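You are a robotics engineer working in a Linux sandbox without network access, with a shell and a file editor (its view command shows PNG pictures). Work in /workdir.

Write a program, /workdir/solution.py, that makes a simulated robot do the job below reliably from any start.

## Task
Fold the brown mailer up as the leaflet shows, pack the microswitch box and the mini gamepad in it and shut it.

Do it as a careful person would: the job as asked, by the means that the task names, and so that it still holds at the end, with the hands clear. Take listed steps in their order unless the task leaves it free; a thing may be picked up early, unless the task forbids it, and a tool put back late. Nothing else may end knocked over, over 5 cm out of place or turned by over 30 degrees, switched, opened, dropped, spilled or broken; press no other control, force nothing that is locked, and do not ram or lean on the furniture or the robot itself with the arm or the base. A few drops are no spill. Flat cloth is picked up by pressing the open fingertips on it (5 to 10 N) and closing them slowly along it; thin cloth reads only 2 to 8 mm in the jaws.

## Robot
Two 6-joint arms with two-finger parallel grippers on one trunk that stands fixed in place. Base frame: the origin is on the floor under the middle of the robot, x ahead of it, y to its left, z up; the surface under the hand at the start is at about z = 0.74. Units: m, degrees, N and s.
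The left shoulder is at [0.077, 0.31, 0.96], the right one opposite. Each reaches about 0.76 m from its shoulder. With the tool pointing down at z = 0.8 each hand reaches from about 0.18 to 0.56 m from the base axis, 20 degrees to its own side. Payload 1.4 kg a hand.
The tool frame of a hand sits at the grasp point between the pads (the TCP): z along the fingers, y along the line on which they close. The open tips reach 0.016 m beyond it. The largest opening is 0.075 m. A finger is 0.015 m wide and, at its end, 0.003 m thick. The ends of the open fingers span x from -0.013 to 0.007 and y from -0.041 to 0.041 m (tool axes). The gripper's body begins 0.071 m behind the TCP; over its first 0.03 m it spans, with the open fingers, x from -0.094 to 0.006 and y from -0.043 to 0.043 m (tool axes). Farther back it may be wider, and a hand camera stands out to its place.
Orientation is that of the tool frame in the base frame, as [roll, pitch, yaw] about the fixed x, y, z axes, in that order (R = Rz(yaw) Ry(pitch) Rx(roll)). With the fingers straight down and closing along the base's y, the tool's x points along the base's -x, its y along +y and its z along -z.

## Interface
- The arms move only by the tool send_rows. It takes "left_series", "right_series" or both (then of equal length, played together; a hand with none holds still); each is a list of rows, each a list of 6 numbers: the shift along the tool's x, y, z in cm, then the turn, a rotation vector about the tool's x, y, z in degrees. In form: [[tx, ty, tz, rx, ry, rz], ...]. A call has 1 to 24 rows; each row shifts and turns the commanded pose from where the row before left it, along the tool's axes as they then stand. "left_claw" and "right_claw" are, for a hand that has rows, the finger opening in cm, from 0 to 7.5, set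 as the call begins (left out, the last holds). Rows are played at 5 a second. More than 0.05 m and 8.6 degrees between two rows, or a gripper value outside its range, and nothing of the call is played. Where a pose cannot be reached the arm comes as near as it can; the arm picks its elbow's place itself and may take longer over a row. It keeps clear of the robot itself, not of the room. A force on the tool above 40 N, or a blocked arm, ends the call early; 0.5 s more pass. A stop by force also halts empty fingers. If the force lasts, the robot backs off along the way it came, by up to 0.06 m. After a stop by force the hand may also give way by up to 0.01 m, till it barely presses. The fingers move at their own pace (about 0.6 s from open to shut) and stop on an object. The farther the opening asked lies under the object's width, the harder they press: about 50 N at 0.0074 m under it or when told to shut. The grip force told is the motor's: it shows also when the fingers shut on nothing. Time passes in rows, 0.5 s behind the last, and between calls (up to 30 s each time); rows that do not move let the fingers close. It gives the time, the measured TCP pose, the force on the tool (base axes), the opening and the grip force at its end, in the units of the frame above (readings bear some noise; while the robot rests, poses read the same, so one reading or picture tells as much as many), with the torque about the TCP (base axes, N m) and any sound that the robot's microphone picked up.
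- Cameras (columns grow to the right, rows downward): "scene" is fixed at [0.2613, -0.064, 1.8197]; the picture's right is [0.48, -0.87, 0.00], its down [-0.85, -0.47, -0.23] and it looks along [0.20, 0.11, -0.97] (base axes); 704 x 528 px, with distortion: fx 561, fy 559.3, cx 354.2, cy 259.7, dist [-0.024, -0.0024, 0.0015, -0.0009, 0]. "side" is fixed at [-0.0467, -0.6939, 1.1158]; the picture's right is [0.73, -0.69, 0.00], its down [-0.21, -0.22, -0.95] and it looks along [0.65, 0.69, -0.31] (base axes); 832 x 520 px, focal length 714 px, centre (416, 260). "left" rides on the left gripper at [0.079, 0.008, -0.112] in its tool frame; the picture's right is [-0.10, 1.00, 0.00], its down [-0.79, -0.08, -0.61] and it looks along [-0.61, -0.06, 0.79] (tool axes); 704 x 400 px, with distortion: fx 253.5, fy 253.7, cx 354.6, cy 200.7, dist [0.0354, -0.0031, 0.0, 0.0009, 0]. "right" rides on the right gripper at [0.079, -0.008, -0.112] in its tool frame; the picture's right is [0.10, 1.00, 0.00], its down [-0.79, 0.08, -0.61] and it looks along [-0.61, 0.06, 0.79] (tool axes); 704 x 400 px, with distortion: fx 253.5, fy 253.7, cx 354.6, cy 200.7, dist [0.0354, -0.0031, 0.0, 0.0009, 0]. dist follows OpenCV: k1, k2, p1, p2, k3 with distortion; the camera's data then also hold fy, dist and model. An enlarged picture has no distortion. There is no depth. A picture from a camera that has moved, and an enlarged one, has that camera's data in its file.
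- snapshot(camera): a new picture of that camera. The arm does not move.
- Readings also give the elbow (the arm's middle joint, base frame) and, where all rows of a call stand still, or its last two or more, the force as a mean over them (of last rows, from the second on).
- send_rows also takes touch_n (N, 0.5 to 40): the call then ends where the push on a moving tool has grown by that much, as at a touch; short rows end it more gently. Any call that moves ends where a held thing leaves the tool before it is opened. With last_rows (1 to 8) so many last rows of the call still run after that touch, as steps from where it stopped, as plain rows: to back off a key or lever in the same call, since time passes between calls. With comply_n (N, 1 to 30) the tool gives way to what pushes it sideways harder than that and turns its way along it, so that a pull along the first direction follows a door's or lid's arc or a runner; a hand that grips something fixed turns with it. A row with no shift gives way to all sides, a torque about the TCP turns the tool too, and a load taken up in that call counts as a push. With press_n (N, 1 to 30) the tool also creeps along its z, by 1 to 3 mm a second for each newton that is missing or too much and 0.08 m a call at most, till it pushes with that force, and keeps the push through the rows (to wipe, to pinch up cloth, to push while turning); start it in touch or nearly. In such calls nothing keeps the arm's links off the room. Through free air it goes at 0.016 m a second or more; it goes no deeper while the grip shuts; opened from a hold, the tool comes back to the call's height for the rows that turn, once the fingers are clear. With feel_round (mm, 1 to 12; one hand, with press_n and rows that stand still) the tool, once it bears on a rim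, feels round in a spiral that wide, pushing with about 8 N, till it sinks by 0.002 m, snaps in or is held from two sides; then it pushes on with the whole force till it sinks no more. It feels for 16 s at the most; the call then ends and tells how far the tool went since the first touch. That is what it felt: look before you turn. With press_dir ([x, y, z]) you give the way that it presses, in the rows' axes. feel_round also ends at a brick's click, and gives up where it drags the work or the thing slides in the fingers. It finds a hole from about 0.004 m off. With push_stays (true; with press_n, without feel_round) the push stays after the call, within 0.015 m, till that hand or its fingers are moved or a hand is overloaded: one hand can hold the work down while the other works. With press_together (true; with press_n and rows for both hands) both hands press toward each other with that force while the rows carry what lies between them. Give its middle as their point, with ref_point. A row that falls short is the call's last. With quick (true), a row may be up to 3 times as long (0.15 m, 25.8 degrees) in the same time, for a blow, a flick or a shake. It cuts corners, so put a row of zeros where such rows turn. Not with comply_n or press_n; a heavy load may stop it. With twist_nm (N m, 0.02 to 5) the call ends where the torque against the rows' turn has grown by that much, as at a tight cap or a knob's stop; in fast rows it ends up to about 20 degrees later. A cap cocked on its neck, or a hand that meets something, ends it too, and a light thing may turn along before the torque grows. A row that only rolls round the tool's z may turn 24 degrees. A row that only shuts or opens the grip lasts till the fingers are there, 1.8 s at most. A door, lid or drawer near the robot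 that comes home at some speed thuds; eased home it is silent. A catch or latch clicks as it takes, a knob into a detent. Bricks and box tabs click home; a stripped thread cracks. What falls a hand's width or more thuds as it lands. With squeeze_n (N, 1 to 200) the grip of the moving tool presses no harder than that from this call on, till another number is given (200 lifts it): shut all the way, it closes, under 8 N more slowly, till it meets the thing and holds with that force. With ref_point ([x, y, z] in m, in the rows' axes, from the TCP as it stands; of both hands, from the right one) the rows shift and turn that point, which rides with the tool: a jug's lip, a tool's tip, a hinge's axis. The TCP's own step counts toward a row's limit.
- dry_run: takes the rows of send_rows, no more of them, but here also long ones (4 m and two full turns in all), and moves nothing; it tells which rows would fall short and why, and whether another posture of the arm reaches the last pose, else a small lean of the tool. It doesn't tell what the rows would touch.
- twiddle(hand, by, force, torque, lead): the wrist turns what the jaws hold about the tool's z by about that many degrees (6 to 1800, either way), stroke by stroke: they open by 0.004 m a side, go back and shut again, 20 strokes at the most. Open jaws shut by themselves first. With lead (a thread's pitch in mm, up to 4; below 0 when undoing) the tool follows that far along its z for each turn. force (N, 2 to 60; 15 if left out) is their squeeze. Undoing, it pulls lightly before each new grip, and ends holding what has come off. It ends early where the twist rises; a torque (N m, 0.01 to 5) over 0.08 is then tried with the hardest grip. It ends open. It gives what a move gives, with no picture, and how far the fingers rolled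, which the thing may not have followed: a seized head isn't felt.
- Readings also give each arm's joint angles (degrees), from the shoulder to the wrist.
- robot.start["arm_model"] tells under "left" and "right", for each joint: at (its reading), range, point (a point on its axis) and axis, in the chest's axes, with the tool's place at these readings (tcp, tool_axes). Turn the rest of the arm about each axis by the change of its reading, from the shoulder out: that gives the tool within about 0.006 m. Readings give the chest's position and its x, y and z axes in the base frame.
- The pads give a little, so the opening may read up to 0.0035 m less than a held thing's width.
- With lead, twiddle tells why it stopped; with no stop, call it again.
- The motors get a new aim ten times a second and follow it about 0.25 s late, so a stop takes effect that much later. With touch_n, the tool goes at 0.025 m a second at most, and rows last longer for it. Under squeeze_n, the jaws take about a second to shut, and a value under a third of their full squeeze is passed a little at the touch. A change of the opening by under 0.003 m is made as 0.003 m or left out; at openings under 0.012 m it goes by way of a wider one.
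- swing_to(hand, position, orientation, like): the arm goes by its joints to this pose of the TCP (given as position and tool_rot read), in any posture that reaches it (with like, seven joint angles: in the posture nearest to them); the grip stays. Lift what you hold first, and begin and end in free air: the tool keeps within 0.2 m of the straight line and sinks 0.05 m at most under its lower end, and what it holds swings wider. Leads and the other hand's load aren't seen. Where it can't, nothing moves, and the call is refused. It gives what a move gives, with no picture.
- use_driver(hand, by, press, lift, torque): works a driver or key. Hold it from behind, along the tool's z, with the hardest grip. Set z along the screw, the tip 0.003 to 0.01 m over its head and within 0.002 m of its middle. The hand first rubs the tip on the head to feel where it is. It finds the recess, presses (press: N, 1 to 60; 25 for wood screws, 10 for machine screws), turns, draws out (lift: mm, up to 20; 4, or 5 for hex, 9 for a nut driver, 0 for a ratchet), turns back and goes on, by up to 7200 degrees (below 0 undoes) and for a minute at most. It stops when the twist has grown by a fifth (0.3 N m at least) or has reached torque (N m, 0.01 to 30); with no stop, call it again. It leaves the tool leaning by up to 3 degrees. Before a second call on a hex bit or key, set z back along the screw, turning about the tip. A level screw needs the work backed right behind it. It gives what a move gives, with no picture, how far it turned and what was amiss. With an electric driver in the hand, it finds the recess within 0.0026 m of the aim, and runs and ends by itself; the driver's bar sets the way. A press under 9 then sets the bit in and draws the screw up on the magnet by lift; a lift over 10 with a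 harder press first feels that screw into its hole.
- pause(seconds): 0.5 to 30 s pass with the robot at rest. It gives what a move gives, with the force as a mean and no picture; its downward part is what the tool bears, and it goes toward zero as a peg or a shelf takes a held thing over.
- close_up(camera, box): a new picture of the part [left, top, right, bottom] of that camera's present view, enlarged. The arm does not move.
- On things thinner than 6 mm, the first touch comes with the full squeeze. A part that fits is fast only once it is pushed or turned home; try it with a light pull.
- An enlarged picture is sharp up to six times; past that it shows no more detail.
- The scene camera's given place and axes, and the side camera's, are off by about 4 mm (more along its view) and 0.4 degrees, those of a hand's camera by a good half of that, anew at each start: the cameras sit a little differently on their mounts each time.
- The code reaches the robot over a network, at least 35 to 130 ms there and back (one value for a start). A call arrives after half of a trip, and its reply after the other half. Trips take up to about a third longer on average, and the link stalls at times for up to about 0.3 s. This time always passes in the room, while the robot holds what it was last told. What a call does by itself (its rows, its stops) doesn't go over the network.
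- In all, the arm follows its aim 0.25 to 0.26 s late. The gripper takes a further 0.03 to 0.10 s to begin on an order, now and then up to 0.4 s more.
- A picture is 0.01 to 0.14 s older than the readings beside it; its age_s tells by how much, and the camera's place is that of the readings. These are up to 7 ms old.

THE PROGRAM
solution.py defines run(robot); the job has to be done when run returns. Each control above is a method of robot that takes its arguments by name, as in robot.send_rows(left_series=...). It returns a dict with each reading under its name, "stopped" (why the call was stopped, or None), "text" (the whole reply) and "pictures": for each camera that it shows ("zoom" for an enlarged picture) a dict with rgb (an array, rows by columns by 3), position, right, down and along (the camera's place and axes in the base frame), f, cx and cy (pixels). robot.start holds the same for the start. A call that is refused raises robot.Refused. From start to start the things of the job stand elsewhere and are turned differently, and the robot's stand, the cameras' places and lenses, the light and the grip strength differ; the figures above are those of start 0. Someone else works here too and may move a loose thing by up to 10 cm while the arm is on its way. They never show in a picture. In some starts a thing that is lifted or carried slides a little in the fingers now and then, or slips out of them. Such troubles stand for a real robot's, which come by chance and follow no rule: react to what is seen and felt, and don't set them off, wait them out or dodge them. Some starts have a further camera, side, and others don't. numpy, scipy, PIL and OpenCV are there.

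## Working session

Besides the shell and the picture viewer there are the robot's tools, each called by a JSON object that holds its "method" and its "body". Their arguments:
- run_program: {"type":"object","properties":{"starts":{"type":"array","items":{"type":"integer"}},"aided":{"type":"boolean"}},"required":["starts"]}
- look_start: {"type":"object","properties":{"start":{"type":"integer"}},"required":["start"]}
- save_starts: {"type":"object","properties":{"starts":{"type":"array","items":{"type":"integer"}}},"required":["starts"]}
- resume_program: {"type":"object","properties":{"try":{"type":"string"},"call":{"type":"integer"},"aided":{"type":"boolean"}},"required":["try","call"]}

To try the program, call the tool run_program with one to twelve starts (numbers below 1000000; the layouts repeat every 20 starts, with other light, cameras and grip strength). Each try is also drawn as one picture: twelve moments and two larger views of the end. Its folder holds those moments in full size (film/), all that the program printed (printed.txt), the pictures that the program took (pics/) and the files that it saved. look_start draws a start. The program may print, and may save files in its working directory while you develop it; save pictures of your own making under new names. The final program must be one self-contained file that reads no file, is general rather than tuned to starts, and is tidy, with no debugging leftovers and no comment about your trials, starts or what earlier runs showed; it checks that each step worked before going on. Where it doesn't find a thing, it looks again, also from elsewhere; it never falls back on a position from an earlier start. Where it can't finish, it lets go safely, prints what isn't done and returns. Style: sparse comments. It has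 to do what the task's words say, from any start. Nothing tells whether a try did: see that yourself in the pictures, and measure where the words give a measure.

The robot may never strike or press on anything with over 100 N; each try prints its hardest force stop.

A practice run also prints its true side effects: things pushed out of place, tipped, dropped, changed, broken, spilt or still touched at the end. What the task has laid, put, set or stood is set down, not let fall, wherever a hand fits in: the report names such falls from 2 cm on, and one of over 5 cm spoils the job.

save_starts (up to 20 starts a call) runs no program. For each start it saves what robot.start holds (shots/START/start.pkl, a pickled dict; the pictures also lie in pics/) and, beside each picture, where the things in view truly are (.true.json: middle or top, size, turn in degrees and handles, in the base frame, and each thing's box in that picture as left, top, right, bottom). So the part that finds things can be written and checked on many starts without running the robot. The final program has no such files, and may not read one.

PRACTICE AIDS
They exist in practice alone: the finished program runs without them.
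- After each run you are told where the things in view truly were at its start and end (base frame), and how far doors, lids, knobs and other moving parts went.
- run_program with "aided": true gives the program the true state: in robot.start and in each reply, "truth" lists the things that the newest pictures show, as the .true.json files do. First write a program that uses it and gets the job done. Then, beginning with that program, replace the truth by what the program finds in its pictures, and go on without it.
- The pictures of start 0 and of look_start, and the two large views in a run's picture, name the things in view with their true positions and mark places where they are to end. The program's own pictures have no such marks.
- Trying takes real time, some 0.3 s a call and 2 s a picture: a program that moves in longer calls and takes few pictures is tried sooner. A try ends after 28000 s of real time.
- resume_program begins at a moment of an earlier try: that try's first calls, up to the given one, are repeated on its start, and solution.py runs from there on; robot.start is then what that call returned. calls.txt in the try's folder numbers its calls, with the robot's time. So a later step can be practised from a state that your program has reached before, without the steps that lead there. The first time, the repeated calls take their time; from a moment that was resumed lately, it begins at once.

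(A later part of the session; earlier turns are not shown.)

```bash
cd /workdir && cat prog/1_rig.py prog/2_model.py
```

```text
"""Fold the mailer, pack the microswitch box and the gamepad in it, and shut it.

Units are mm, degrees and N. The mailer's frame lies on the table under the middle of
its base, with x to the right and y toward the lid; its pose is (x, y, yaw).
"""
import re
from collections import namedtuple

import cv2
import numpy as np
from scipy.optimize import least_squares
from scipy.spatial.transform import Rotation

TABLE = 740
SQUARE = -90
HANDS = ('left', 'right')
SIDE = {'left': -1, 'right': 1}
OTHER = {'left': 'right', 'right': 'left'}
TIP = np.array([0., 0, 16])
ZERO = np.zeros(3)
DOWN = np.diag([-1., 1, -1])
CELL = 2
PLAN_X, PLAN_Y = np.arange(100., 720, CELL), np.arange(-620., 620, CELL)

Command = namedtuple('Command', 'position R margin')


class Failed(Exception):
    pass


def turn(vector):
    """Rotation matrix of a rotation vector."""
    return cv2.Rodrigues(np.radians(np.asarray(vector, float)))[0]


def turn_of(R):
    return Rotation.from_matrix(R).as_rotvec(degrees=True)


def about_x(angle):
    return turn([angle, 0, 0])


def about_z(angle):
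    return turn([0, 0, angle])


def polar(angle):
    return np.array([np.cos(np.radians(angle)), np.sin(np.radians(angle))])


def bearing(vector):
    return np.degrees(np.arctan2(vector[1], vector[0]))


def wrap(angle, period=360):
    return (angle + period / 2) % period - period / 2


def unit(vector):
    return vector / (np.linalg.norm(vector, axis=-1, keepdims=True) + 1e-9)


def ramp(value, low, high):
    return np.clip((value - low) / (high - low), 0, 1)


def sample(image, uv):
    uv = np.asarray(uv, 'f4')
    return cv2.remap(image, uv[..., 0].copy(), uv[..., 1].copy(), cv2.INTER_LINEAR, borderMode=cv2.BORDER_REPLICATE)


def plan_points(height):
    """A grid over the table, with x down its rows."""
    return np.dstack(np.meshgrid(PLAN_X, PLAN_Y, [TABLE + height], indexing='ij'))


def tool(heading, toward=0, lean=0):
    """Fingers down, gripper body toward `heading`, tips leaning toward `toward` (degrees left of +y)."""
    way = about_z(toward) @ [0, 1, 0]
    return turn(np.cross([0, 0, -1], way) * lean) @ about_z(heading + 90) @ DOWN


def jaw(R, width, side, x=0, z=16):
    """A point of the tool on that finger which lies toward `side`."""
    return np.array([x, np.sign(R[:, 1] @ side) * width / 2, z])


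class Arm:
    """Kinematics of one arm, and how its true pose differs from its readings."""
    JOINTS = [0, 1, 3, 4, 5, 6]
    # degrees per N m: what the servos yield, and what bends beyond the encoders
    SERVO = np.degrees(1 / np.array([80, 80, 80, 11, 11, 11.]))
    FLEX = np.array([.04, .04, .04, .8, .9, .6])
    MOST_STRAIN = 9.5
    # joint offsets, camera mount (shift, turn), arm mount (shift, turn)
    SPREAD = np.repeat([1, 3, 2, .25, 1.5, .6], 3)

    def __init__(self, model, chest):
        self.at, self.limits, points, axes = (np.array(model[key], float)[self.JOINTS]
                                              for key in ('at', 'range', 'point', 'axis'))
        self.points, self.axes = 1e3 * (points + chest), unit(axes)
        self.tcp = 1e3 * (np.array(model['tcp']) + chest)
        u, _, v = np.linalg.svd(np.array(model['tool_axes']).T)
        self.R = u @ v
        self.error = np.zeros(18)

    def forward(self, q):
        R, t, points, axes = np.eye(3), ZERO, [], []
        for point, axis, angle in zip(self.points, self.axes, q - self.at):
            points.append(R @ point + t)
            axes.append(R @ axis)
            Q = turn(axis * angle)
            R, t = R @ Q, t + R @ (point - Q @ point)
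        return R @ self.tcp + t, R @ self.R, np.array(points), np.array(axes)

    def inverse(self, p, R):
        """Joint angles for a pose, and their distance from the limits (negative if out of reach)."""
        side = -np.sign(self.points[0, 1])
        swing = bearing(p - 190 * R[:, 2] - self.points[0])
        roll = wrap(swing - bearing(-R[:, 0]))
        q = np.array([side * swing, 35, 90, 40, 90, np.clip(side * roll, -100, 100)])
        for _ in range(40):
            a, A, points, axes = self.forward(q)
            miss = np.r_[p - a, 200 * np.radians(turn_of(R @ A.T))]
            if np.linalg.norm(miss) < .1:
                return q, np.abs(q[:, None] - self.limits).min()
            J = np.vstack([np.cross(axes, a - points).T, 200 * axes.T])
            step = np.degrees(np.linalg.solve(J.T @ J + 20 * np.eye(6), J.T @ miss))
            q = np.clip(q + step * min(1, 25 / np.abs(step).max()), *self.limits.T)
        return q, -np.linalg.norm(miss)

    def sag(self, q):
        p, R, points, axes = self.forward(q)
        weights = [(1, 10, points[2]), (2, 10, points[2:4].mean(0)), (3, 4.5, points[4]),
                   (4, 4, points[5]), (5, 7, p - R @ [20, 0, 130])]
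        torque = sum(-w * np.cross(axes, at - points)[:, 2] * (np.arange(6) <= k) for k, w, at in weights)
        return self.FLEX * (torque / 1e3 - [0, 9, 5, .3, 0, 0])

    def true_pose(self, q, error=None, sag=None):
        e = self.error if error is None else error
        p, R = self.forward(q + e[:6] + (self.sag(q) if sag is None else sag))[:2]
        Q = turn(e[15:])
        return self.points[0] + Q @ (p - self.points[0]) + e[12:15], Q @ R

    def command(self, point, R, force=ZERO, at=TIP):
        """The pose to command so that the tool's point `at` truly lies on `point` and pushes with `force`."""
        Q = turn(self.error[15:]).T
        point = self.points[0] + Q @ (point - self.error[12:15] - self.points[0])
        q, margin = self.inverse(point - Q @ R @ at, Q @ R)
        _, _, points, axes = self.forward(q)
        strain = np.cross(axes, point - points) @ force / 1e3 * (self.SERVO + self.FLEX)
        q = q - self.error[:6] - self.sag(q) + strain * min(1, self.MOST_STRAIN / (np.abs(strain).max() + 1e-9))
        if margin >= 0:
            margin = min((q - self.limits[:, 0]).min(), (self.limits[:, 1] - q).min())
        return Command(*self.forward(q)[:2], margin)


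class Camera:
    """One picture, with the lens and the pose that it was taken with."""

    def __init__(self, name, data):
        self.name, self.rgb = name, np.asarray(data['rgb'])
        self.position = 1e3 * np.array(data['position'], float)
        self.axes = np.column_stack([data['right'], data['down'], data['along']])
        self.focal = np.array([data['f'], data.get('fy') or data['f']])
        self.centre = np.array([data['cx'], data['cy']])
        self.dist = np.zeros(5) if data.get('dist') is None else np.array(data['dist'], float)
        self.size = np.array(self.rgb.shape[1::-1])

    def table_colour(self):
        points = plan_points(0)[100:240:3, 85:-85:3]
        colours = sample(self.rgb, self.project(points))[self.sees(points)].astype(float)
        colours = colours[colours.sum(1) > .6 * np.percentile(colours.sum(1), 70)]
        warmth = (colours[:, 0] - colours[:, 2]) / colours.sum(1)
        return np.median(colours[warmth <= np.median(warmth)], 0)

    def classify(self, table):
        """Sort the pixels by their colour relative to the table's."""
        r, g, b = cv2.split(cv2.GaussianBlur((self.rgb / table).astype('f4'), (0, 0), .7))
        total = r + g + b + .2
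        self.light, self.brown = np.log(total / 3.2), (r - b) / total
        self.yellow, self.blue = ramp((g - b) / total, .16, .21), ramp(self.brown, -.04, -.09)
        warm = ramp(self.brown, .06, .11)
        self.card, self.dark = warm * (1 - self.yellow), (1 - warm) * ramp(self.light, -.6, -.85)

    def posed(self, position, axes):
        other = Camera.__new__(Camera)
        other.__dict__.update(self.__dict__, position=position, axes=axes)
        return other

    def nudged(self, error):
        return self.posed(self.position + error[:3], turn(error[3:]) @ self.axes)

    def depth(self, points):
        return (points - self.position) @ self.axes[:, 2]

    def sees(self, points):
        uv = self.project(points)
        return (self.depth(points) > 30) & (uv > 3).all(-1) & (uv < self.size - 4).all(-1)

    def project(self, points):
        d = (points - self.position) @ self.axes
        x, y = (np.clip(d[..., k] / np.maximum(d[..., 2], 1), -3, 3) for k in (0, 1))
        k1, k2, p1, p2, k3 = self.dist
        r = np.minimum(x * x + y * y, 4)
        bent = [x * k + 2 * p1 * x * y + p2 * (r + 2 * x * x), y * k + p1 * (r + 2 * y * y) + 2 * p2 * x * y]
        return np.stack(bent, -1) * self.focal + self.centre


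class Rig:
    """The robot, with moves and pictures in true coordinates."""

    def __init__(self, robot):
        self.robot = robot
        self.last = robot.start
        chest = np.array(self.last['chest position'])
        self.arms = {h: Arm(self.last['arm_model'][h], chest) for h in HANDS}
        self.aim = {h: self.reading(h) for h in HANDS}
        self.scene = Camera('scene', self.last['pictures']['scene'])
        self.scene_error = np.zeros(6)
        self.table_colours = {}
        self.clicks = 0

    def reading(self, hand):
        R = Rotation.from_euler('xyz', self.last[hand + '_tool_rot'], degrees=True).as_matrix()
        return Command(1e3 * np.array(self.last[hand + '_position']), R, 0)

    def joints(self, hand):
        return np.array(self.last[hand + '_joint angles'], float)[Arm.JOINTS]

    def bent_joints(self, hand):
        q = self.joints(hand)
        strain = np.clip(self.arms[hand].inverse(*self.aim[hand][:2])[0] - q, -15, 15)
        return q - strain * Arm.FLEX / Arm.SERVO

    def pose(self, hand):
        return self.arms[hand].true_pose(self.bent_joints(hand))

    def tip(self, hand, at=TIP):
        p, R = self.pose(hand)
        return p + R @ at

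    def width(self, hand):
        return 1e3 * self.last[hand + '_width']

    def rows(self, ways, step, swing):
        """Rows for each hand, and for each row the number of the waypoint that it leads to."""
        rows, leads_to = {h: [] for h in ways}, []
        now = {h: self.aim[h] for h in ways}
        for i in range(max(map(len, ways.values()))):
            goal = {h: way[min(i, len(way) - 1)] for h, way in ways.items()}
            shift = {h: goal[h].position - now[h].position for h in ways}
            spin = {h: turn_of(now[h].R.T @ goal[h].R) for h in ways}
            n = max(max(np.linalg.norm(shift[h]) / step, np.linalg.norm(spin[h]) / swing) for h in ways)
            n = max(1, int(np.ceil(n)))
            for h in ways:
                for k in range(n):
                    R = now[h].R @ turn(spin[h] * k / n)
                    rows[h].append([float(v) for v in (*(R.T @ shift[h] / n / 10), *(spin[h] / n))])
            leads_to += [i] * n
            now = goal
        return rows, leads_to

    def move(self, ways, step=35, swing=8, claws=None, **options):
        """Play each hand's list of commands, all hands together."""
        for hand, way in ways.items():
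            if any(command.margin < 0 for command in way):
                raise Failed(f'the {hand} hand cannot reach its place')
        rows, leads_to = self.rows(ways, step, swing)
        options.update({h + '_claw': mm / 10 for h, mm in (claws or {}).items()})
        for i in range(0, len(leads_to), 24):
            try:
                self.last = self.robot.send_rows(**{h + '_series': r[i:i + 24] for h, r in rows.items()}, **options)
            except self.robot.Refused as refusal:
                raise Failed(f'a move was refused: {refusal}')
            text = self.last['text']
            self.clicks += len(re.findall('heard:.*click', text))
            if self.last['stopped'] or 'out of reach' in text:
                self.aim.update({h: self.reading(h) for h in ways})
                lost = re.search(r'row (\d+).*left the tool', text)
                if not lost:
                    raise Failed('an arm was stopped on its way')
                done = leads_to[min(i + int(lost.group(1)), len(leads_to)) - 1]
                return self.move({h: way[min(done, len(way) - 1):] for h, way in ways.items()}, step, swing)
        self.aim.update({h: way[-1] for h, way in ways.items()})

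    def grip(self, hand, width, **options):
        self.move({hand: [self.aim[hand]] * 2}, claws={hand: width}, **options)

    def wait(self, seconds):
        self.last = self.robot.pause(seconds=seconds)

    def raw_picture(self, name, centre=None, span=None):
        """A camera's picture as reported; of the scene camera, enlarged to `span` around `centre` if given."""
        if centre is None:
            cam = Camera(name, self.robot.snapshot(camera=name)['pictures'][name])
        else:
            size = self.scene.size
            half = size / 2 * min(1, span * self.scene.focal[0] / self.scene.depth(centre) / size[1])
            middle = np.clip(self.scene.project(centre), half, size - half)
            box = [int(v) for v in (*(middle - half), *(middle + half))]
            cam = Camera(name, self.robot.close_up(camera=name, box=box)['pictures']['zoom'])
        if name in HANDS:
            p, R, _ = self.reading(name)
            cam.mount = R.T @ (cam.position - p), R.T @ cam.axes
            cam.joints = self.bent_joints(name)
            cam.sag = self.arms[name].sag(cam.joints)
        if name not in self.table_colours:
            self.table_colours[name] = cam.table_colour()
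        cam.classify(self.table_colours[name])
        return cam

    def corrected(self, cam, error=None):
        if cam.name not in HANDS:
            return cam.nudged(self.scene_error if error is None else error)
        arm = self.arms[cam.name]
        e = arm.error if error is None else error
        p, R = arm.true_pose(cam.joints, e, cam.sag)
        return cam.posed(p + R @ (cam.mount[0] + e[6:9]), R @ turn(e[9:12]) @ cam.mount[1])

    def picture(self, name, centre=None, span=None):
        return self.corrected(self.raw_picture(name, centre, span))
def arc(x, y, radius, angles):
    return [tuple((x, y) + radius * polar(a)) for a in angles]


def mirrored(half):
    return half + [(-x, y) for x, y in half[::-1]]


Panel = namedtuple('Panel', 'parent pivot axis outline')
BACK, WALL_TOP, LID_END, TUCK_END = 51.5, 110.6, 209.8, 263.5
EAR_X, WING_X, INNER_X = 84.8, 76.7, 154.1


def blank():
    """The die-cut blank. Base and back wall both hinge on the table, as either may be the one that lies flat."""
    panels = {
        'base': (None, (0, BACK), (-1, 0), mirrored([(88.2, -BACK), (88.2, BACK)])),
        'front': ('base', (0, -BACK), (-1, 0),
                  mirrored(arc(0, -WALL_TOP, 11, (70, 35, 0)) + [(85.5, -WALL_TOP), (85.5, -BACK)])),
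        'back': (None, (0, BACK), (1, 0), mirrored([(85.5, BACK), (85.5, WALL_TOP)])),
        'lid': ('back', (0, WALL_TOP), (1, 0), mirrored([(78, WALL_TOP), (78, LID_END)])),
        'tuck': ('lid', (0, LID_END), (1, 0), mirrored([(72, LID_END)] + arc(50, TUCK_END - 22, 22, (0, 30, 60, 90))))}
    ear = [(EAR_X, 55), (128.5, 55), (132.5, 59), (132.5, 93.5), (108, 107.5), (EAR_X, 107.5)]
    wing = [(WING_X, 113), (90, 116), (104, 126), (127, 156), (127, 187), (78, 203.5), (WING_X, 203.5)]
    inner = [(INNER_X, 48.5), (211.5, 46), (211.5, 8), (214, 8)]
    for side, s in SIDE.items():
        for name, parent, outline in (
                ('front ear', 'front', [(x, -y) for x, y in ear]),
                ('back ear', 'back', ear),
                ('wing', 'lid', wing),
                ('outer', 'base', [(88.2, -53), (147.4, -53), (147.4, 53), (88.2, 53)]),
                ('top', f'{side} outer', [(147.4, -48.5), (INNER_X, -48.5), (INNER_X, 48.5), (147.4, 48.5)]),
                ('inner', f'{side} top', inner + [(x, -y) for x, y in inner[::-1]])):
            panels[f'{side} {name}'] = parent, (s * outline[0][0], 0), (0, -s), [(s * x, y) for x, y in outline]
    return {name: Panel(parent, np.array([*pivot, 1.5]), np.array([*axis, 0.]), np.array(outline, 'f4'))
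            for name, (parent, pivot, axis, outline) in panels.items()}


PANELS = blank()


def fold(angles):
    """Each panel's turn and shift from the flat blank, for these hinge angles."""
    frames = {None: (np.eye(3), ZERO)}
    for name, panel in PANELS.items():
        Q, (R, t) = turn(panel.axis * angles.get(name, 0)), frames[panel.parent]
        frames[name] = R @ Q, t + R @ (panel.pivot - Q @ panel.pivot)
    return frames


def on(name, angles, spot, z=1.5):
    R, t = fold(angles)[name]
    return R @ [*spot, z] + t


def placed(pose, points):
    return np.asarray(points, float) @ about_z(pose[2]).T + [pose[0], pose[1], TABLE]


class Touch(namedtuple('Touch', 'point R force at', defaults=(ZERO, TIP))):
    """The tool's point `at` on `point` of the mailer's frame, turned to R and pushing with `force`."""

    def beside(self, *shift):
        return Touch(np.add(self.point, shift), self.R, ZERO, self.at)

    def pushing(self, *force):
        return self._replace(force=np.array(force, float))

    def leaning_out(self, crease, angle):
        """The same hold on a wall that leans outward from its crease at y = `crease`."""
        Q, pivot = about_x(-np.sign(crease) * angle), np.array([0, crease, 1.5])
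        return self._replace(point=pivot + Q @ (self.point - pivot), R=Q @ self.R)


def finger_skin():
    points = []
    for z in np.arange(16, -62, -2.):
        edge = np.interp(-z, [-16, 3, 22, 35, 48], [-6, -25, -45, -60, -94])
        thickness = np.interp(-z, [-16, 10, 45, 62], [2, 7, 23, 25])
        for x in np.linspace(edge, 6, int((6 - edge) / 3) + 2):
            points += [(x, 0, z), (x, thickness * np.interp(x, [-94, -40, 6], [.3, .8, 1]), z)]
    return np.array(points)


FINGER = finger_skin()


def contact(name, angles, spot, R, moment=0, width=0, side=None):
    """Where the fingers, with their tip over `spot`, first meet a panel's outer face, and the push for a hinge moment."""
    panel, (Q, t) = PANELS[name], fold(angles)[name]
    signs = (1, -1) if side is None else (np.sign(R[:, 1] @ side),)
    skin = np.concatenate([(FINGER + [0, width / 2, 0]) * [1, s, 1] for s in signs])
    flat = (skin - TIP - [0, np.mean(signs) * width / 2, 0]) @ R.T @ Q + [*spot, 0]
    k = next(k for k in np.argsort(-flat[:, 2])
             if cv2.pointPolygonTest(panel.outline, flat[k, :2].tolist(), False) >= 0)
    lever = abs(np.cross(flat[k] - panel.pivot, panel.axis)[2])
    return Touch(Q @ [*flat[k, :2], 0] + t, R, Q[:, 2] * moment / max(lever, 15), skin[k])


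def blend(table, u):
    """The row of a table for the value u of its first column."""
    first, *others = zip(*table)
    return [np.interp(u, first, column) for column in others]
```

```bash
cd /workdir && cat prog/3_vision.py
```

```text
Thing = namedtuple('Thing', 'name size')
SWITCH, PAD = Thing('microswitch box', (84, 52, 17)), Thing('mini gamepad', (110, 48, 17))


def overhead(cam, image, height):
    points = plan_points(height)
    return sample(image, cam.project(points)) * cam.sees(points)


def match(layers):
    """The pose at which each layer's outlines stand out best from a band around them in its map, and the score."""
    corners = np.concatenate([outline for _, outlines in layers for outline in outlines])
    radius = np.linalg.norm(corners, axis=1).max() / CELL
    half, band = int(1.2 * radius) + 2, np.ones((2 * int(radius / 9) + 3,) * 2, 'u1')

    def best(yaw):
        response = 1
        for plan, outlines in layers:
            mask = np.zeros((2 * half + 1,) * 2, 'u1')
            for outline in outlines:
                cells = outline @ about_z(yaw)[:2, :2].T / CELL + half
                cv2.fillPoly(mask, [np.round(cells[:, ::-1] * 16).astype('i4')], 1, shift=4)
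            around = cv2.dilate(mask, band) - mask
            kernel = mask / mask.sum() - around / around.sum()
            response = response * cv2.filter2D(plan, -1, kernel.astype('f4'), borderType=cv2.BORDER_CONSTANT).clip(0)
        i, j = np.unravel_index(response.argmax(), response.shape)
        return response[i, j] ** (1 / len(layers)), PLAN_X[i], PLAN_Y[j], yaw

    rough = max(best(yaw) for yaw in range(-180, 180, 12))
    score, *pose = max(best(rough[3] + step) for step in np.arange(-7.5, 8, 1.5))
    return score, np.array(pose)


def spot_blank(cam):
    return match([(overhead(cam, cam.card, 3), [panel.outline for panel in PANELS.values()])])


def spot_thing(cam, thing, floor=0):
    top = floor + thing.size[2]
    if thing is PAD:
        footprint = np.minimum(overhead(cam, cam.yellow, floor), overhead(cam, cam.yellow, top))
        return match([(footprint, [np.array(mirrored([(41, -24), (55, 0), (41, 24)]))]),
                      (overhead(cam, -cam.yellow, top), [np.array(arc(-34, 0, 11, range(30, 360, 60)))])])
    stripe, label = ([np.array(mirrored([(42, a), (42, b)]))] for a, b in ((7, 26), (-26, 7)))
    return match([(overhead(cam, cam.blue, top), stripe), (overhead(cam, ramp(cam.light, -.2, .4), top), label)])


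def bare_table(cams):
    """A map of where any of these pictures shows bare table."""
    return np.max([overhead(cam, (1 - cam.dark) * (1 - cam.blue) * ramp(cam.brown, .09, .05), 0) for cam in cams], 0) > .5


def table_edge(cams, pose):
    beside = (overhead(cams[0], silhouette(cams[0], pose, {}), 0) == 0) & (abs(PLAN_Y) < 480)
    share = (bare_table(cams) & beside).sum(1) / beside.sum(1)
    return PLAN_X[(share < .45) & (PLAN_X < 350)].max(initial=PLAN_X[0])


def rim_points(gap=4):
    """Points along both edges of every panel's rim, the outward direction there, and the panel's number."""
    rows = []
    for number, panel in enumerate(PANELS.values()):
        corners = panel.outline[::1 if cv2.contourArea(panel.outline, True) > 0 else -1].astype(float)
        for a, b in zip(corners, np.roll(corners, -1, 0)):
            n, (u, v) = int(np.linalg.norm(b - a) / gap), unit(b - a)
            rows += [(*(a + (k + .5) / n * (b - a)), z, v, -u, 0, number) for k in range(n) for z in (0, 3)]
    rows = np.array(rows)
    return rows[:, :3], rows[:, 3:6], rows[:, 6].astype(int)


def panel_masks():
    masks = np.zeros((len(PANELS), 1100, 1100), 'u1')
    for mask, panel in zip(masks, PANELS.values()):
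        cv2.fillPoly(mask, [np.round(2 * panel.outline + 550).astype('i4')], 1)
    return masks > 0


RIM, OUTWARD, OWNER = rim_points()
MASKS = panel_masks()


def panel_frames(pose, angles):
    frames = fold(angles)
    turns, shifts = (np.array(part) for part in zip(*(frames[name] for name in PANELS)))
    return about_z(pose[2]) @ turns, placed(pose, shifts)


def folded(frames, flat, owner):
    return np.einsum('nij,nj->ni', frames[0][owner], flat) + frames[1][owner]


def cast(eye, points, frames):
    """For rays from the eye through these points: whether card lies before the point, and whether behind it."""
    before, behind = np.zeros((2, len(points)), bool)
    for mask, R, t in zip(MASKS, *frames):
        start, ray = (eye - t) @ R, (points - eye) @ R
        for face in (0, 3):
            u = (face - start[2]) / (ray[:, 2] + 1e-9)
            column, row = np.clip(2 * (start[:2] + u[:, None] * ray[:, :2]) + 550.5, 0, 1099).astype(int).T
            hit = mask[row, column] & (u > 0)
            before, behind = before | hit & (u < 1), behind | hit & (u > 1)
    return before, behind


class Edges:
    """The rim points that one picture should show, and the evidence for an edge at each step across them."""
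    REACH = 30

    def __init__(self, cam, pose, angles):
        frames = panel_frames(pose, angles)
        points = folded(frames, RIM + .8 * OUTWARD + (RIM - 1.5) * [0, 0, .2], OWNER)
        hidden, backed = cast(cam.position, points, frames)
        self.cam, self.index = cam, np.flatnonzero(cam.sees(points) & ~hidden)
        flat, out, self.owner = RIM[self.index], OUTWARD[self.index], OWNER[self.index]
        self.uv, along, outward = (cam.project(folded(frames, flat + step, self.owner))
                                   for step in (0, np.cross([0, 0, 1], out), out + (flat - 1.5) * [0, 0, .2]))
        scale = np.maximum(cam.focal[0] / cam.depth(points[self.index]), .8)[:, None]
        normal = unit(along - self.uv) @ [[0, -1], [1, 0]]
        normal *= np.sign(np.sum((outward - self.uv) * normal, 1))[:, None]
        self.across = normal / scale
        self.weight = np.minimum(np.linalg.norm(along - self.uv, axis=1) / scale[:, 0], 1) * cam.trust
        line = self.uv[:, None] + np.arange(-self.REACH - 3, self.REACH + 4)[:, None] * (normal * scale)[:, None]
        self.edge, self.misfit = self.evidence(line, backed[self.index, None])

    def evidence(self, line, backed):
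        if not len(line):
            return np.zeros((2, 0, 2 * self.REACH + 1), 'f4')
        card, dark, light = (sample(image, line) for image in (self.cam.card, self.cam.dark, self.cam.light))
        dark = np.maximum(dark, ((line < 1) | (line > self.cam.size - 2)).any(2))

        def at(image, k):
            return image[:, 3 + k:image.shape[1] - 3 + k]

        inside, clear = at(card, -3), 1 - np.maximum(at(dark, 3), at(dark, -3))
        outline = np.maximum(at(card, -1) - at(card, 1) + inside - at(card, 3), 0) / 2
        step = abs(at(light, 1) - at(light, -1))
        shade = np.maximum(inside, at(card, 3) * backed) * step / (step + .12)
        edge = clear * np.where(backed, .7 * shade, .75 * outline + .35 * shade)
        misfit = .4 * (1 - inside - at(dark, -3)) + .15 * ~backed * at(card, 3)
        return edge.astype('f4'), misfit.astype('f4')

    def shifts(self, cam, pose, angles):
        uv = cam.project(folded(panel_frames(pose, angles), RIM[self.index], self.owner))
        return np.sum((uv - self.uv) * self.across, 1)

    def scores(self, shifts, blur, weight=1):
        """The total evidence for each row of shifts."""
        if not len(self.index):
            return np.zeros(len(shifts))
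        size = 2 * int(blur) + 1
        peaks = cv2.GaussianBlur(cv2.dilate(self.edge, np.ones((1, size))), (2 * size + 1, 1), blur * .7)
        table = (peaks - .7 * peaks.mean(1, keepdims=True) - self.misfit) * (self.weight * weight)[:, None]
        steps = np.clip(shifts + self.REACH + .5, 0, 2 * self.REACH).astype(int)
        return table[np.arange(len(table)), steps].sum(1)

    def nearest(self, width):
        """The offset of the edge near each point, and how sure it is."""
        offsets = np.arange(-self.REACH, self.REACH + 1)
        votes = self.edge ** 3 * np.exp(-.5 * (offsets / width) ** 2)
        total = votes.sum(1) + 1e-6
        return votes @ offsets / total, self.weight * total / (total + .15)


class Fit:
    """The mailer's pose and some of its hinge angles, fitted to the edges in several pictures."""

    def __init__(self, cams, pose, angles, spreads):
        """`spreads` names the hinges to fit, and tells how far each is likely to be from its angle in `angles`."""
        self.cams, self.angles, self.hinges = cams, angles, list(spreads)
        self.spread = np.array([12, 12, 6, *spreads.values()])
        self.state = self.expected = np.array([*pose, *(angles.get(name, 0) for name in spreads)], float)
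        unsure = {None: False}
        for name, panel in PANELS.items():
            unsure[name] = name in spreads or unsure[panel.parent]
        self.steady = np.array([.15 if unsure[name] else 1 for name in PANELS])

    def model(self, state):
        return state[:3], {**self.angles, **dict(zip(self.hinges, state[3:]))}

    def edges(self, state):
        """Each picture's edges, and their shift for a unit change of each value."""
        for cam in self.cams:
            edges = Edges(cam, *self.model(state))
            yield edges, np.array([edges.shifts(cam, *self.model(state + step)) for step in np.eye(len(state))])

    def search(self, starts, steps, blur, weights=np.ones(len(PANELS))):
        """Go to the best of these small steps away from any of the starts."""
        found = []
        for start in starts:
            score = sum(edges.scores(steps @ slopes, blur * edges.cam.slack, weights[edges.owner])
                        for edges, slopes in self.edges(start))
            score = score - 2 * np.log1p(((start + steps - self.expected) / self.spread) ** 2).sum(1)
            found.append((score.max(), *(start + steps[score.argmax()])))
        self.state = np.array(max(found)[1:])

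    def place(self, reach, weights=np.ones(len(PANELS)), offsets=(ZERO,), count=13):
        grid = np.stack(np.meshgrid(*[np.linspace(-reach, reach, count)] * 3), -1).reshape(-1, 3) * [1, 1, .45]
        axes = np.eye(len(self.state))[:3]
        self.search(self.state + offsets @ axes, grid @ axes, max(1, 1.7 * reach / count), weights)

    def swing(self, reach):
        for k, axis in enumerate(np.eye(len(self.state))[3:], 3):
            offsets = [offset for offset in range(-reach, reach + 1, 14)
                       if offset == 0 or -15 < self.state[k] + offset < 130 and abs(offset) < 6 * self.spread[k]]
            self.search(self.state + np.outer(offsets, axis), np.outer(np.arange(-7, 7.1, .5), axis), 1.3)

    def polish(self, width):
        """One joint step for all values, in which each picture's camera may be a little off."""
        n = len(self.state)
        pull = 1 / (self.spread ** 2 + (self.expected - self.state) ** 2)
        matrix, vector, errors = np.diag(pull + .02), pull * (self.expected - self.state), []
        for edges, slopes in self.edges(self.state):
            cam, model = edges.cam, self.model(self.state)
            loose = np.repeat([.6, .2 if cam.name in HANDS else .04], 3) * cam.slack ** 1.5
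            J = np.vstack([slopes, [edges.shifts(cam.nudged(step), *model) for step in np.diag(loose)]])
            offset, weight = edges.nearest(width * (1 + cam.slack) / 2)
            H, g = (J * weight / 6) @ J.T, (J * weight / 6) @ offset - np.r_[np.zeros(n), cam.strayed]
            inverse = np.linalg.inv(H[n:, n:] + np.eye(6))
            matrix += H[:n, :n] - H[:n, n:] @ inverse @ H[n:, :n]
            vector += g[:n] - H[:n, n:] @ inverse @ g[n:]
            errors.append((cam, loose, inverse, H[n:, :n], g[n:]))
        step = np.linalg.solve(matrix, vector)
        self.state, self.cams = self.state + step, []
        for cam, loose, inverse, H, g in errors:
            error = inverse @ (g - H @ step)
            self.cams.append(cam.nudged(error * loose))
            self.cams[-1].strayed = cam.strayed + error

    def solve(self, offsets=(ZERO,)):
        """How well the best fit lies on the edges, its pose and its angles."""
        self.place(22, self.steady if len(offsets) == 1 else self.steady ** .3, offsets, 13 if len(offsets) == 1 else 9)
        self.place(7, self.steady)
        self.swing(98)
        self.place(7)
        self.swing(0)
        for width in (3, 2.5, 2, 1.5, 1.5):
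            self.polish(width)
        views = [Edges(cam, *self.model(self.state)) for cam in self.cams]
        score = sum(edges.scores(np.zeros((1, len(edges.index))), 1.5)[0] for edges in views)
        return score / (sum(edges.weight.sum() for edges in views) + 60), *self.model(self.state)


def measure(cams, pose, angles, spreads, loaded):
    """Fit the mailer near `pose`, and if that fits badly, much farther around. `loaded` hands bend under their load."""
    for cam in cams:
        cam.slack, cam.trust = (3, .3) if cam.name in loaded else (1.7, .7) if cam.name in HANDS else (1, 1)
        cam.strayed = np.zeros(6)
    best = Fit(cams, pose, angles, spreads).solve()
    if best[0] < .22 and not loaded:
        around = [(x, y, yaw) for x in range(-88, 89, 44) for y in range(-88, 89, 44) for yaw in (-20, 0, 20)]
        best = max(best, Fit(cams, pose, angles, spreads).solve(around), key=lambda fit: fit[0])
    return best


def silhouette(cam, pose, angles):
    mask, frames = np.zeros(cam.size[::-1], 'u1'), fold(angles)
    for name, panel in PANELS.items():
        R, t = frames[name]
        rim = np.linspace(panel.outline, np.roll(panel.outline, -1, 0), 4, False, axis=1).reshape(-1, 2)
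        for z in (0, 1.5, 3):
            points = placed(pose, np.c_[rim, np.full(len(rim), z)] @ R.T + t)
            points = points[cam.depth(points) > 20]
            if len(points) > 2:
                cv2.fillPoly(mask, [(cam.project(points) * 16).astype('i4')], 1, shift=4)
    return mask


def flat_outline(cam, pose):
    """Points on the flat blank's outline: place, pixel and outward direction in the picture."""
    mask = silhouette(cam, pose, {}).astype('f4')
    flat, out = RIM[::2] + [0, 0, 1.5], OUTWARD[::2]

    def pixel(points):
        return cam.project(placed(pose, points))

    uv = pixel(flat)
    normal = unit(pixel(flat + np.cross([0, 0, .5], out)) - uv) @ [[0, -1], [1, 0]]
    normal *= np.sign(np.sum((pixel(flat + .5 * out) - uv) * normal, 1))[:, None]
    flat = flat + [0, 0, 1.5] * np.sign(np.sum((pixel(flat + [0, 0, 1]) - uv) * normal, 1))[:, None]
    uv, points = pixel(flat), placed(pose, flat)
    ok = cam.sees(points) & (sample(mask, uv[:, None] + np.array([[2.5], [4], [6]]) * normal[:, None]).max(1) < .3)
    return points[ok], uv[ok], normal[ok]


def brown_step(cam, uv, normal, reach):
    """How far along each normal the card gives way to a bright background, and where it does."""
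    s = np.arange(-reach - 3, reach + 3.1, .5)
    line = uv[:, None] + s[:, None] * normal[:, None]
    c, dark = sample(cam.brown, line), sample(cam.dark, line)
    g = (c[:, :-12] + c[:, 2:-10] + c[:, 4:-8] - c[:, 8:-4] - c[:, 10:-2] - c[:, 12:]) / 3
    g = g * (dark[:, 12:] < .5) * (c[:, :-12] > .08)
    k = np.clip((g * (1 - .3 * (s[6:-6] / reach) ** 2)).argmax(1), 1, g.shape[1] - 2)
    a, b, d = (g[np.arange(len(k)), k + i] for i in (-1, 0, 1))
    return s[6:-6][k] + .5 * np.clip(.5 * (a - d) / np.minimum(a - 2 * b + d, -1e-6), -1, 1), b > .06


def resect(cam, pose):
    """The camera's pose as the flat blank's outline tells it, or None."""
    x = np.zeros(6)
    for reach in (25, 20, 14, 10, 6, 4, 3, 3):
        points, uv, normal = flat_outline(cam.nudged(x), pose)
        if len(uv) < 100:
            return None
        step, ok = brown_step(cam, uv, normal, reach)
        if ok.sum() < 60:
            return None

        def miss(x):
            across = np.sum((cam.nudged(x).project(points) - uv) * normal, 1) - step
            return np.r_[across[ok], x / np.repeat([10, 4], 3) * reach * .3]

        fit = least_squares(miss, x, loss='cauchy', f_scale=reach * .15)
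        x = fit.x
    return cam.nudged(x) if ok.sum() > 100 and np.median(abs(fit.fun)) < .6 else None


def calibrate(rig, views, pose):
    """Fit the errors of both arms and the scene camera to views of the flat blank; returns the blank's pose."""
    Q, origin = about_z(pose[2]), placed(pose, ZERO)
    seen = [(view, (cam.position - origin) @ Q, Q.T @ cam.axes)
            for view, cam in ((view, resect(rig.corrected(view), pose)) for view in views) if cam]
    spreads = {'left': Arm.SPREAD, 'right': Arm.SPREAD, 'scene': np.repeat([4, .4], 3)}

    def parts(u):
        shift, *errors = np.split(u, [3, 21, 39])
        return pose + shift * [10, 10, 1], {name: e * spread for e, (name, spread) in zip(errors, spreads.items())}

    def miss(u):
        at, errors = parts(u)
        Q, out = about_z(at[2]), []
        for view, p, R in seen:
            cam = rig.corrected(view, errors[view.name])
            shift, spin = cam.position - placed(at, p), turn_of(cam.axes @ (Q @ R).T)
            if view.name in HANDS:
                out += [shift / .7, spin / .14]
            else:
                out += [(shift - np.cross(np.radians(spin), Q @ p)) / [.5, .5, 3], spin / [.5, .5, .1]]
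        return np.concatenate(out + [u[3:]])

    while True:
        names = [view.name for view, _, _ in seen]
        if 'scene' not in names or min(map(names.count, HANDS)) < 3:
            raise Failed('the cameras did not see the blank well enough')
        fit = least_squares(miss, np.zeros(45), loss='soft_l1', f_scale=2)
        misses = np.linalg.norm(fit.fun[:6 * len(seen)].reshape(-1, 6), axis=1)
        if misses.max() < 6.5:
            break
        del seen[misses.argmax()]
    pose, errors = parts(fit.x)
    log('calib',len(seen),len(views),pose,misses)
    rig.scene_error = errors['scene']
    for hand in HANDS:
        rig.arms[hand].error = errors[hand]
    return pose
```

```bash
cd /workdir && cat prog/4_hands.py prog/dev.py prog/aided.py prog/x.py mk.py show.sh
```

```text
LOOKOUTS = (300, 360, 960), (380, 250, 1000), (260, 470, 1000)
SURE = .47


class Hands:
    """Both hands at work on the mailer, whose pose and hinge angles are kept up to date."""

    def __init__(self, robot):
        self.rig = Rig(robot)
        self.pose, self.angles = None, {}
        self.bias = dict.fromkeys(HANDS, ZERO)
        self.holder = self.hold = self.anchor = None
        self.loaded = set()

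    measure = staticmethod(measure)

    def angle(self, name):
        return self.angles.get(name, 0)

    def command(self, hand, touch, pose=None):
        pose = self.pose if pose is None else pose
        Q = about_z(pose[2])
        point = placed(pose, touch.point + self.bias[hand])
        return self.rig.arms[hand].command(point, Q @ touch.R, Q @ touch.force, touch.at)

    def tip(self, hand, at=TIP):
        return (self.rig.tip(hand, at) - placed(self.pose, ZERO)) @ about_z(self.pose[2])

    def together(self, ways, step=8, trim=0, **options):
        """Follow each hand's touches. With `trim`, that share of the last miss is made up for in later moves."""
        self.rig.move({h: [self.command(h, touch) for touch in way] for h, way in ways.items()}, step, **options)
        self.follow()
        for hand, way in ways.items():
            bias = self.bias[hand] + trim * (way[-1].point - self.tip(hand, way[-1].at))
            self.bias[hand] = bias * min(1, 25 / (np.linalg.norm(bias) + 1e-9))
            (self.loaded.add if way[-1].force.any() else self.loaded.discard)(hand)

    def go(self, hand, *way, step=8, claw=None, trim=0):
        self.together({hand: way}, step, trim, claws=None if claw is None else {hand: claw})

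    def fly(self, hand, *way, step=30, claw=None):
        self.bias[hand] = ZERO
        self.go(hand, *way, step=step, claw=claw)

    def rest(self, *hands):
        """Hover beside the mailer, out of the scene camera's way, with the hand's camera on it."""
        square, z = [*self.pose[:2], SQUARE], 200 if self.angle('lid') > 25 else 135
        self.bias.update(dict.fromkeys(hands, ZERO))
        self.loaded -= set(hands)
        self.rig.move({h: [self.command(h, Touch((SIDE[h] * 225, -50, z), tool(SIDE[h] * 90, SIDE[h] * 90, 35)), square)]
                       for h in hands})

    def station(self, hands, x=300, y=360, z=960):
        self.rig.move({h: [self.rig.arms[h].command(np.array([x, -SIDE[h] * y, z]), DOWN)] for h in hands},
                      claws=dict.fromkeys(hands, 75))

    def press(self, hand, spot, R, force, high):
        """Pin the flat card to the table under a fingertip."""
        touch = Touch((*spot, 4), R)
        self.fly(hand, touch.beside(0, 0, high), touch.beside(0, 0, 8), claw=0)
        self.go(hand, touch.pushing(0, 0, -6), step=4)
        touch = Touch(self.tip(hand), R)
        self.together({hand: [touch.pushing(*force)]}, 5, swing=3)
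        return touch

    def attach(self, hand, R):
        """From now on the mailer goes where this hand takes it."""
        self.holder, self.hold = hand, Touch(self.tip(hand), R)
        self.bias[hand] = ZERO
        foot, (p, R) = self.hold.point * [1, 1, 0], self.rig.pose(hand)
        self.anchor = foot, R.T @ (placed(self.pose, foot) - p), self.pose[2] - bearing(R[:, 1])

    def follow(self):
        if self.holder:
            (p, R), (foot, at, yaw) = self.rig.pose(self.holder), self.anchor
            yaw = wrap(yaw + bearing(R[:, 1]))
            self.pose = np.array([*(p + R @ at - about_z(yaw) @ foot)[:2], yaw])

    def bear_down(self, force, step=6):
        self.go(self.holder, self.hold.pushing(0, 0, -force), step=step)

    def let_go(self):
        hand, hold, self.holder = self.holder, self.hold, None
        self.go(hand, hold, step=12)
        self.rig.grip(hand, 30)
        self.fly(hand, hold.beside(0, -10, 55), hold.beside(SIDE[hand] * 110, -20, 85), step=20)
        self.rest(hand)

    def look(self, *hinges):
        """Measure the mailer's pose and these hinge angles."""
        cams = [self.rig.picture('scene', placed(self.pose, (0, 40, 40)), 560)] + [self.rig.picture(h) for h in HANDS]
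        spreads = {'back': 3} if self.angle('back') > 45 > self.angle('left outer') else {}
        spreads.update(dict.fromkeys(hinges, 18))
        loaded = self.loaded | {self.holder} - {None}
        quality, pose, angles = self.measure(cams, self.pose, self.angles, spreads, loaded)
        if quality < (.02 if loaded else .1):
            raise Failed('the mailer does not look as it should')
        self.pose, self.angles = pose, angles
        if self.holder:
            self.attach(self.holder, self.hold.R)
        return cams

    def find(self, thing):
        """Where a thing lies on the table, seen from several places if need be."""
        for lookout in (None, *LOOKOUTS):
            if lookout:
                self.station([h for h in HANDS if h != self.holder], *lookout)
            for name in ('scene', *HANDS):
                score, pose = spot_thing(self.rig.picture(name), thing)
                if score > SURE:
                    return pose
        raise Failed(f'the {thing.name} is not to be seen')

    def back_off(self):
        """After a move that went wrong, draw back the hands that do not hold the mailer."""
        if self.holder and not self.pinching(self.holder):
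            self.holder = None
        for hand in HANDS:
            if hand != self.holder:
                self.rig.aim[hand] = self.rig.reading(hand)
                self.rig.grip(hand, min(self.rig.width(hand) + 12, 75), squeeze_n=200)
                here = Touch(self.tip(hand), about_z(self.pose[2]).T @ self.rig.pose(hand)[1])
                if abs(here.point[0]) < 200 or here.point[2] < 60:
                    away = here.beside(*(-45 * here.R[:, 2]))
                    way = [away, away.beside(SIDE[hand] * 50, 0, 25)]
                    self.fly(hand, here, *[touch for touch in way if self.command(hand, touch).margin >= 0], step=15)
                self.rest(hand)
        if self.holder:
            self.bear_down(13)

    def pinching(self, hand):
        return .8 < self.rig.width(hand) < 7

    def pinch(self, hand):
        self.rig.grip(hand, 0, squeeze_n=200)
        if not self.pinching(hand):
            raise Failed(f'the {hand} hand missed the card')

    def insist(self, done, step, *args, hinges=(), tries=3):
        """Repeat a step until `done` holds; after a mishap, back off and look at these hinges first."""
        reason = 'the card would not go where it should'
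        for _ in range(tries):
            if done():
                return
            try:
                step(*args)
            except Failed as mishap:
                reason = mishap
                log('MISHAP',mishap,[(f.name,f.lineno) for f in traceback.extract_tb(sys.exc_info()[2])][1:4])
                self.back_off()
                self.look(*hinges)
        if not done():
            raise Failed(reason)

    def bring(self, hinge, least, step, *args, also=(), tries=3):
        self.insist(lambda: self.angle(hinge) >= least, step, *args, hinges=(*also, hinge), tries=tries)
import pickle,base64,traceback,sys
np.set_printoptions(precision=1, suppress=True, linewidth=200)
LOG=open('log.txt','w')
def log(*a): print(*a,file=LOG,flush=True)
def short(n):
    n=n[13:].replace('lid wing','wing').replace('wall top','top').replace(' wall','').replace(' flap','')
    return n
def abbr(n): return ''.join(w[0] for w in n.split()).upper() if ' ' in n else n
class Spy:
    def __init__(s,robot,n): s.r=robot; s.start=robot.start; s.n=n; s.Refused=robot.Refused; s.T={}; s.said={}; s.note(robot.start)
    def note(s,r):
        s.fresh={t['name']:t for t in r.get('truth',[])}; s.T.update(s.fresh)
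        x=[l for l in r['text'].split('\n') if not l.startswith(('t:','left_','right_','chest','left joints allow','right joints allow','stops so far'))]
        if not r.get('pictures') and x: log('   >>',' / '.join(x)[:300])
    def __getattr__(s,k):
        def call(**a):
            r=getattr(s.r,k)(**a); s.n+=1; s.note(r); return r
        return call
    def angles(s):
        a={short(n):t['now'] for n,t in s.T.items() if 'now' in t}; m=s.T.get('brown mailer')
        if m and m['tilt']>2 and a.get('front',0)<60: a['base']=m['tilt']; a['back']=a.get('back',0)-m['tilt']
        else: a['base']=0
        return a
    def pose(s):
        m=s.T['brown mailer']; yaw=m['yaw']; c=1e3*np.array(m['centre'][:2])
        if m['tilt']>2:
            b=s.T['brown mailer back wall']; yaw=bearing(b['axis']) if 'brown mailer back wall' in s.fresh else yaw
            return np.array([*(c-polar(yaw+90)*51.5*(1-np.cos(np.radians(m['tilt'])))),yaw])
        P=[(t['pivot'],PANELS[short(n)].pivot) for n,t in s.fresh.items() if 'now' in t and PANELS[short(n)].parent in('base',None)]
        if len(P)>=3:
            a=np.array([complex(*p[0][:2]) for p in P]); b=np.array([complex(*p[1][:2]) for p in P]); y=np.degrees(np.angle(np.sum((a-a.mean())*np.conj(b-b.mean()))))
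            yaw=np.clip(y,yaw-.5,yaw+.5)
        return np.array([*c,yaw])
    def show(s,full=False):
        if 'brown mailer' not in s.T: return ''
        a={k:round(v) for k,v in s.angles().items()}; d={k:v for k,v in a.items() if abs(v-s.said.get(k,0))>=2 or full and v}; s.said.update(d); p=s.pose()
        t=' |%.0f %.0f %.0f'%tuple(p) if full or np.abs(p-s.said.get('p',0)).max()>2.5 else ''
        if t: s.said['p']=p
        return ' '.join('%s=%d'%(abbr(k),v) for k,v in sorted(d.items()))+t
def save(job,tag):
    rig=job.rig
    st=dict(T=rig.robot.T,n=rig.robot.n,aim={h:tuple(a) for h,a in rig.aim.items()},err={h:rig.arms[h].error for h in HANDS},scene_error=rig.scene_error,scene=dict(rig.scene.__dict__,rgb=0),white=rig.table_colours,
            job={k:(tuple(v) if isinstance(v,Touch) else {tuple(t):h for t,h in v.items()} if k=='sides' else {tuple(t) for t in v} if k in('cleared','packed') else v) for k,v in job.__dict__.items() if k!='rig'})
    pickle.dump(st,open(f'ck_{rig.robot.n}.pkl','wb')); log('==',rig.robot.n,tag,'t%.0f'%rig.last['t'],rig.robot.show())
def begin(robot):
    st=pickle.loads(base64.b64decode(STATE)) if STATE else None
    spy=Spy(robot,st['n'] if st else 0)
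    if st: spy.start=dict(spy.start,pictures={'scene':dict(rgb=np.zeros((4,4,3),'u1'),position=ZERO,right=ZERO,down=ZERO,along=ZERO,f=1,cx=0,cy=0)})
    job=Job(spy); rig=job.rig
    if st:
        spy.T={**st['T'],**spy.T}; rig.aim={h:Command(*a) for h,a in st['aim'].items()}; rig.scene_error=st['scene_error']; job.__dict__.update(st['job']); rig.scene.__dict__.update(st['scene']); rig.table_colours=st['white']
        if job.hold: job.hold=Touch(*job.hold)
        for h in HANDS: rig.arms[h].error=st['err'][h]
        if job.holder and len(job.anchor)==2: job.attach(job.holder,job.hold.R)
    return job
_together=Hands.together
def together(self,ways,*a,**k):
    _together(self,ways,*a,**k); f=sys._getframe(1)
    while f.f_code.co_name in('go','fly','against_backstop','bear_down'): f=f.f_back
    out=[]
    for h,w in ways.items():
        e=w[-1].point-self.tip(h,w[-1].at)
        out.append('%s(%d %d %d)e(%d %d %d)F(%d %d %d)w%.0f'%(h[0],*np.round(w[-1].point),*np.round(e),*np.round(-about_z(self.pose[2]).T@self.rig.last[h+'_ft_force']),self.rig.width(h)))
    log(' ',f.f_code.co_name,*out,self.rig.robot.show())
Hands.together=together
def record(job,cams,tag,**more):
    spy=job.rig.robot; D=[dict(c.__dict__,brown=0,light=0,yellow=0,blue=0,card=0,dark=0,rgb=cv2.imencode('.jpg',c.rgb,[1,97])[1]) for c in cams]
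    pickle.dump(dict(cams=D,tag=tag,prior=(job.pose,dict(job.angles)),true=(spy.pose() if spy.T else None,spy.angles()),T=spy.T,shift=getattr(job,'shift',0),holder=job.holder,**more),open(f'look_{spy.n:03d}.pkl','wb'))
def see(job,cam='side',p=(0,0,60),size=400):
    c=job.side; u=c.project(placed(job.pose,p)); h=np.array([1.6,1])*size*c.focal[0]/c.depth(placed(job.pose,p))/3.2
    job.rig.robot.close_up(camera='side',box=[int(v) for v in (*np.maximum(u-h,0),*np.minimum(u+h,c.size))])
ab=lambda n:abbr(n)
def measure_logged(self,cams,pose,angles,spreads,loaded):
    spy=self.rig.robot; q,p,a=measure(cams,pose,angles,spreads,loaded); tag=sys._getframe(2).f_code.co_name
    record(self,cams,tag,hinges=[h for h,v in spreads.items() if v>5],spreads=spreads,loaded=loaded,white=self.rig.table_colours,got=(q,p,a))
    t=''
    if spy.T:
        if not hasattr(self,'shift'): self.shift=p-spy.pose(); log('shift',self.shift)
        e=p-spy.pose()-self.shift; ta=spy.angles(); bad=np.any(abs(e)>(5,5,2.5)) or any(abs(a[h]-ta.get(h,0))>(2 if h=='back' else 5 if h in('lid','base','front') else 9) for h in spreads)
        t='e(%d %d %d) '%tuple(np.round(e))+' '.join('%s/%.0f'%(ab(h),ta.get(h,0)) for h in spreads)
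    log('VIS!' if t and bad else '  see',spy.n,tag,'(%d %d %d)'%tuple(np.round(p)),*['%s=%.0f'%(ab(h),a[h]) for h in spreads],'q%.2f'%q,t)
    return q,p,a
Hands.measure=measure_logged
_insist=Hands.insist
def insist(self,done,step,*a,**k):
    n=self.rig.robot.n; count=[0]
    def counted(*a): count[0]+=1; return step(*a)
    _insist(self,done,counted,*a,**k)
    if self.rig.robot.n>n: save(self,step.__name__+('' if count[0]==1 else '*%d'%count[0]))
    if step.__name__==UNTIL and self.rig.robot.n>n: raise KeyboardInterrupt
Hands.insist=insist
def steps(job): return [(f.__name__,lambda f=f:f(job)) for f in STAGES.values()]
def run(robot):
    job=begin(robot)
    S=steps(job)
    try:
        for k in range(getattr(job,'k',0),len(S)):
            job.k=k; S[k][1](); job.k=k+1; save(job,S[k][0].upper())
            if k==0: log('edge',job.edge,1e3*job.rig.robot.T['mailer leaflet']['centre'][0]-592 if 'mailer leaflet' in job.rig.robot.T else '')
            if S[k][0]==UNTIL: break
    except KeyboardInterrupt: pass
    except Exception: log('ERR',repr(sys.exc_info()[1]),[(f.name,f.lineno) for f in traceback.extract_tb(sys.exc_info()[2])][1:])
    log('end',job.rig.robot.show(True))
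def steps(job):
    def survey(): job.survey(); job.shift=job.pose-job.rig.robot.pose(); log('shift',job.shift)
    return [('survey',survey)]
import sys,glob,base64,pickle,subprocess,os
# mk.py extra[,extra..]|- [run call] [until=step]   -> solution.py
A=[a for a in sys.argv[1:] if '=' not in a]; O=dict(a.split('=') for a in sys.argv[1:] if '=' in a); st=''
if len(A)>1:
    d=glob.glob(f'runs/{int(A[1]):03d}_*')[0]; st=base64.b64encode(open(f'{d}/ck_{A[2]}.pkl','rb').read()).decode(); print(os.path.basename(d),'call',A[2])
s='\n\n'.join(open(f).read() for f in sorted(glob.glob('prog/[1-9]_*.py')))
if A[0]!='-': s+='\n\n'+''.join(open(f'prog/{n}.py').read() for n in ['dev']+A[0].split(','))+f'\nUNTIL={O.get("until")!r}\nSTATE="{st}"\n'
open('solution.py','w').write(s)
subprocess.run(['python3','-c',"import runpy; runpy.run_path('/workdir/solution.py')"],cwd='/tmp')
# show.sh [-v] [n]: logs of the last n runs
v=0; [ "$1" = -v ] && { v=1; shift; }
for d in $(ls -d runs/* | tail -${1:-1}); do echo "## $d"; if [ $v = 1 ]; then cut -c1-150 $d/log.txt; else grep -E '^[^ ]|>>' $d/log.txt | cut -c1-260 | sed -E 's/^== //' | tr '\n' ';'; echo; fi; done
```

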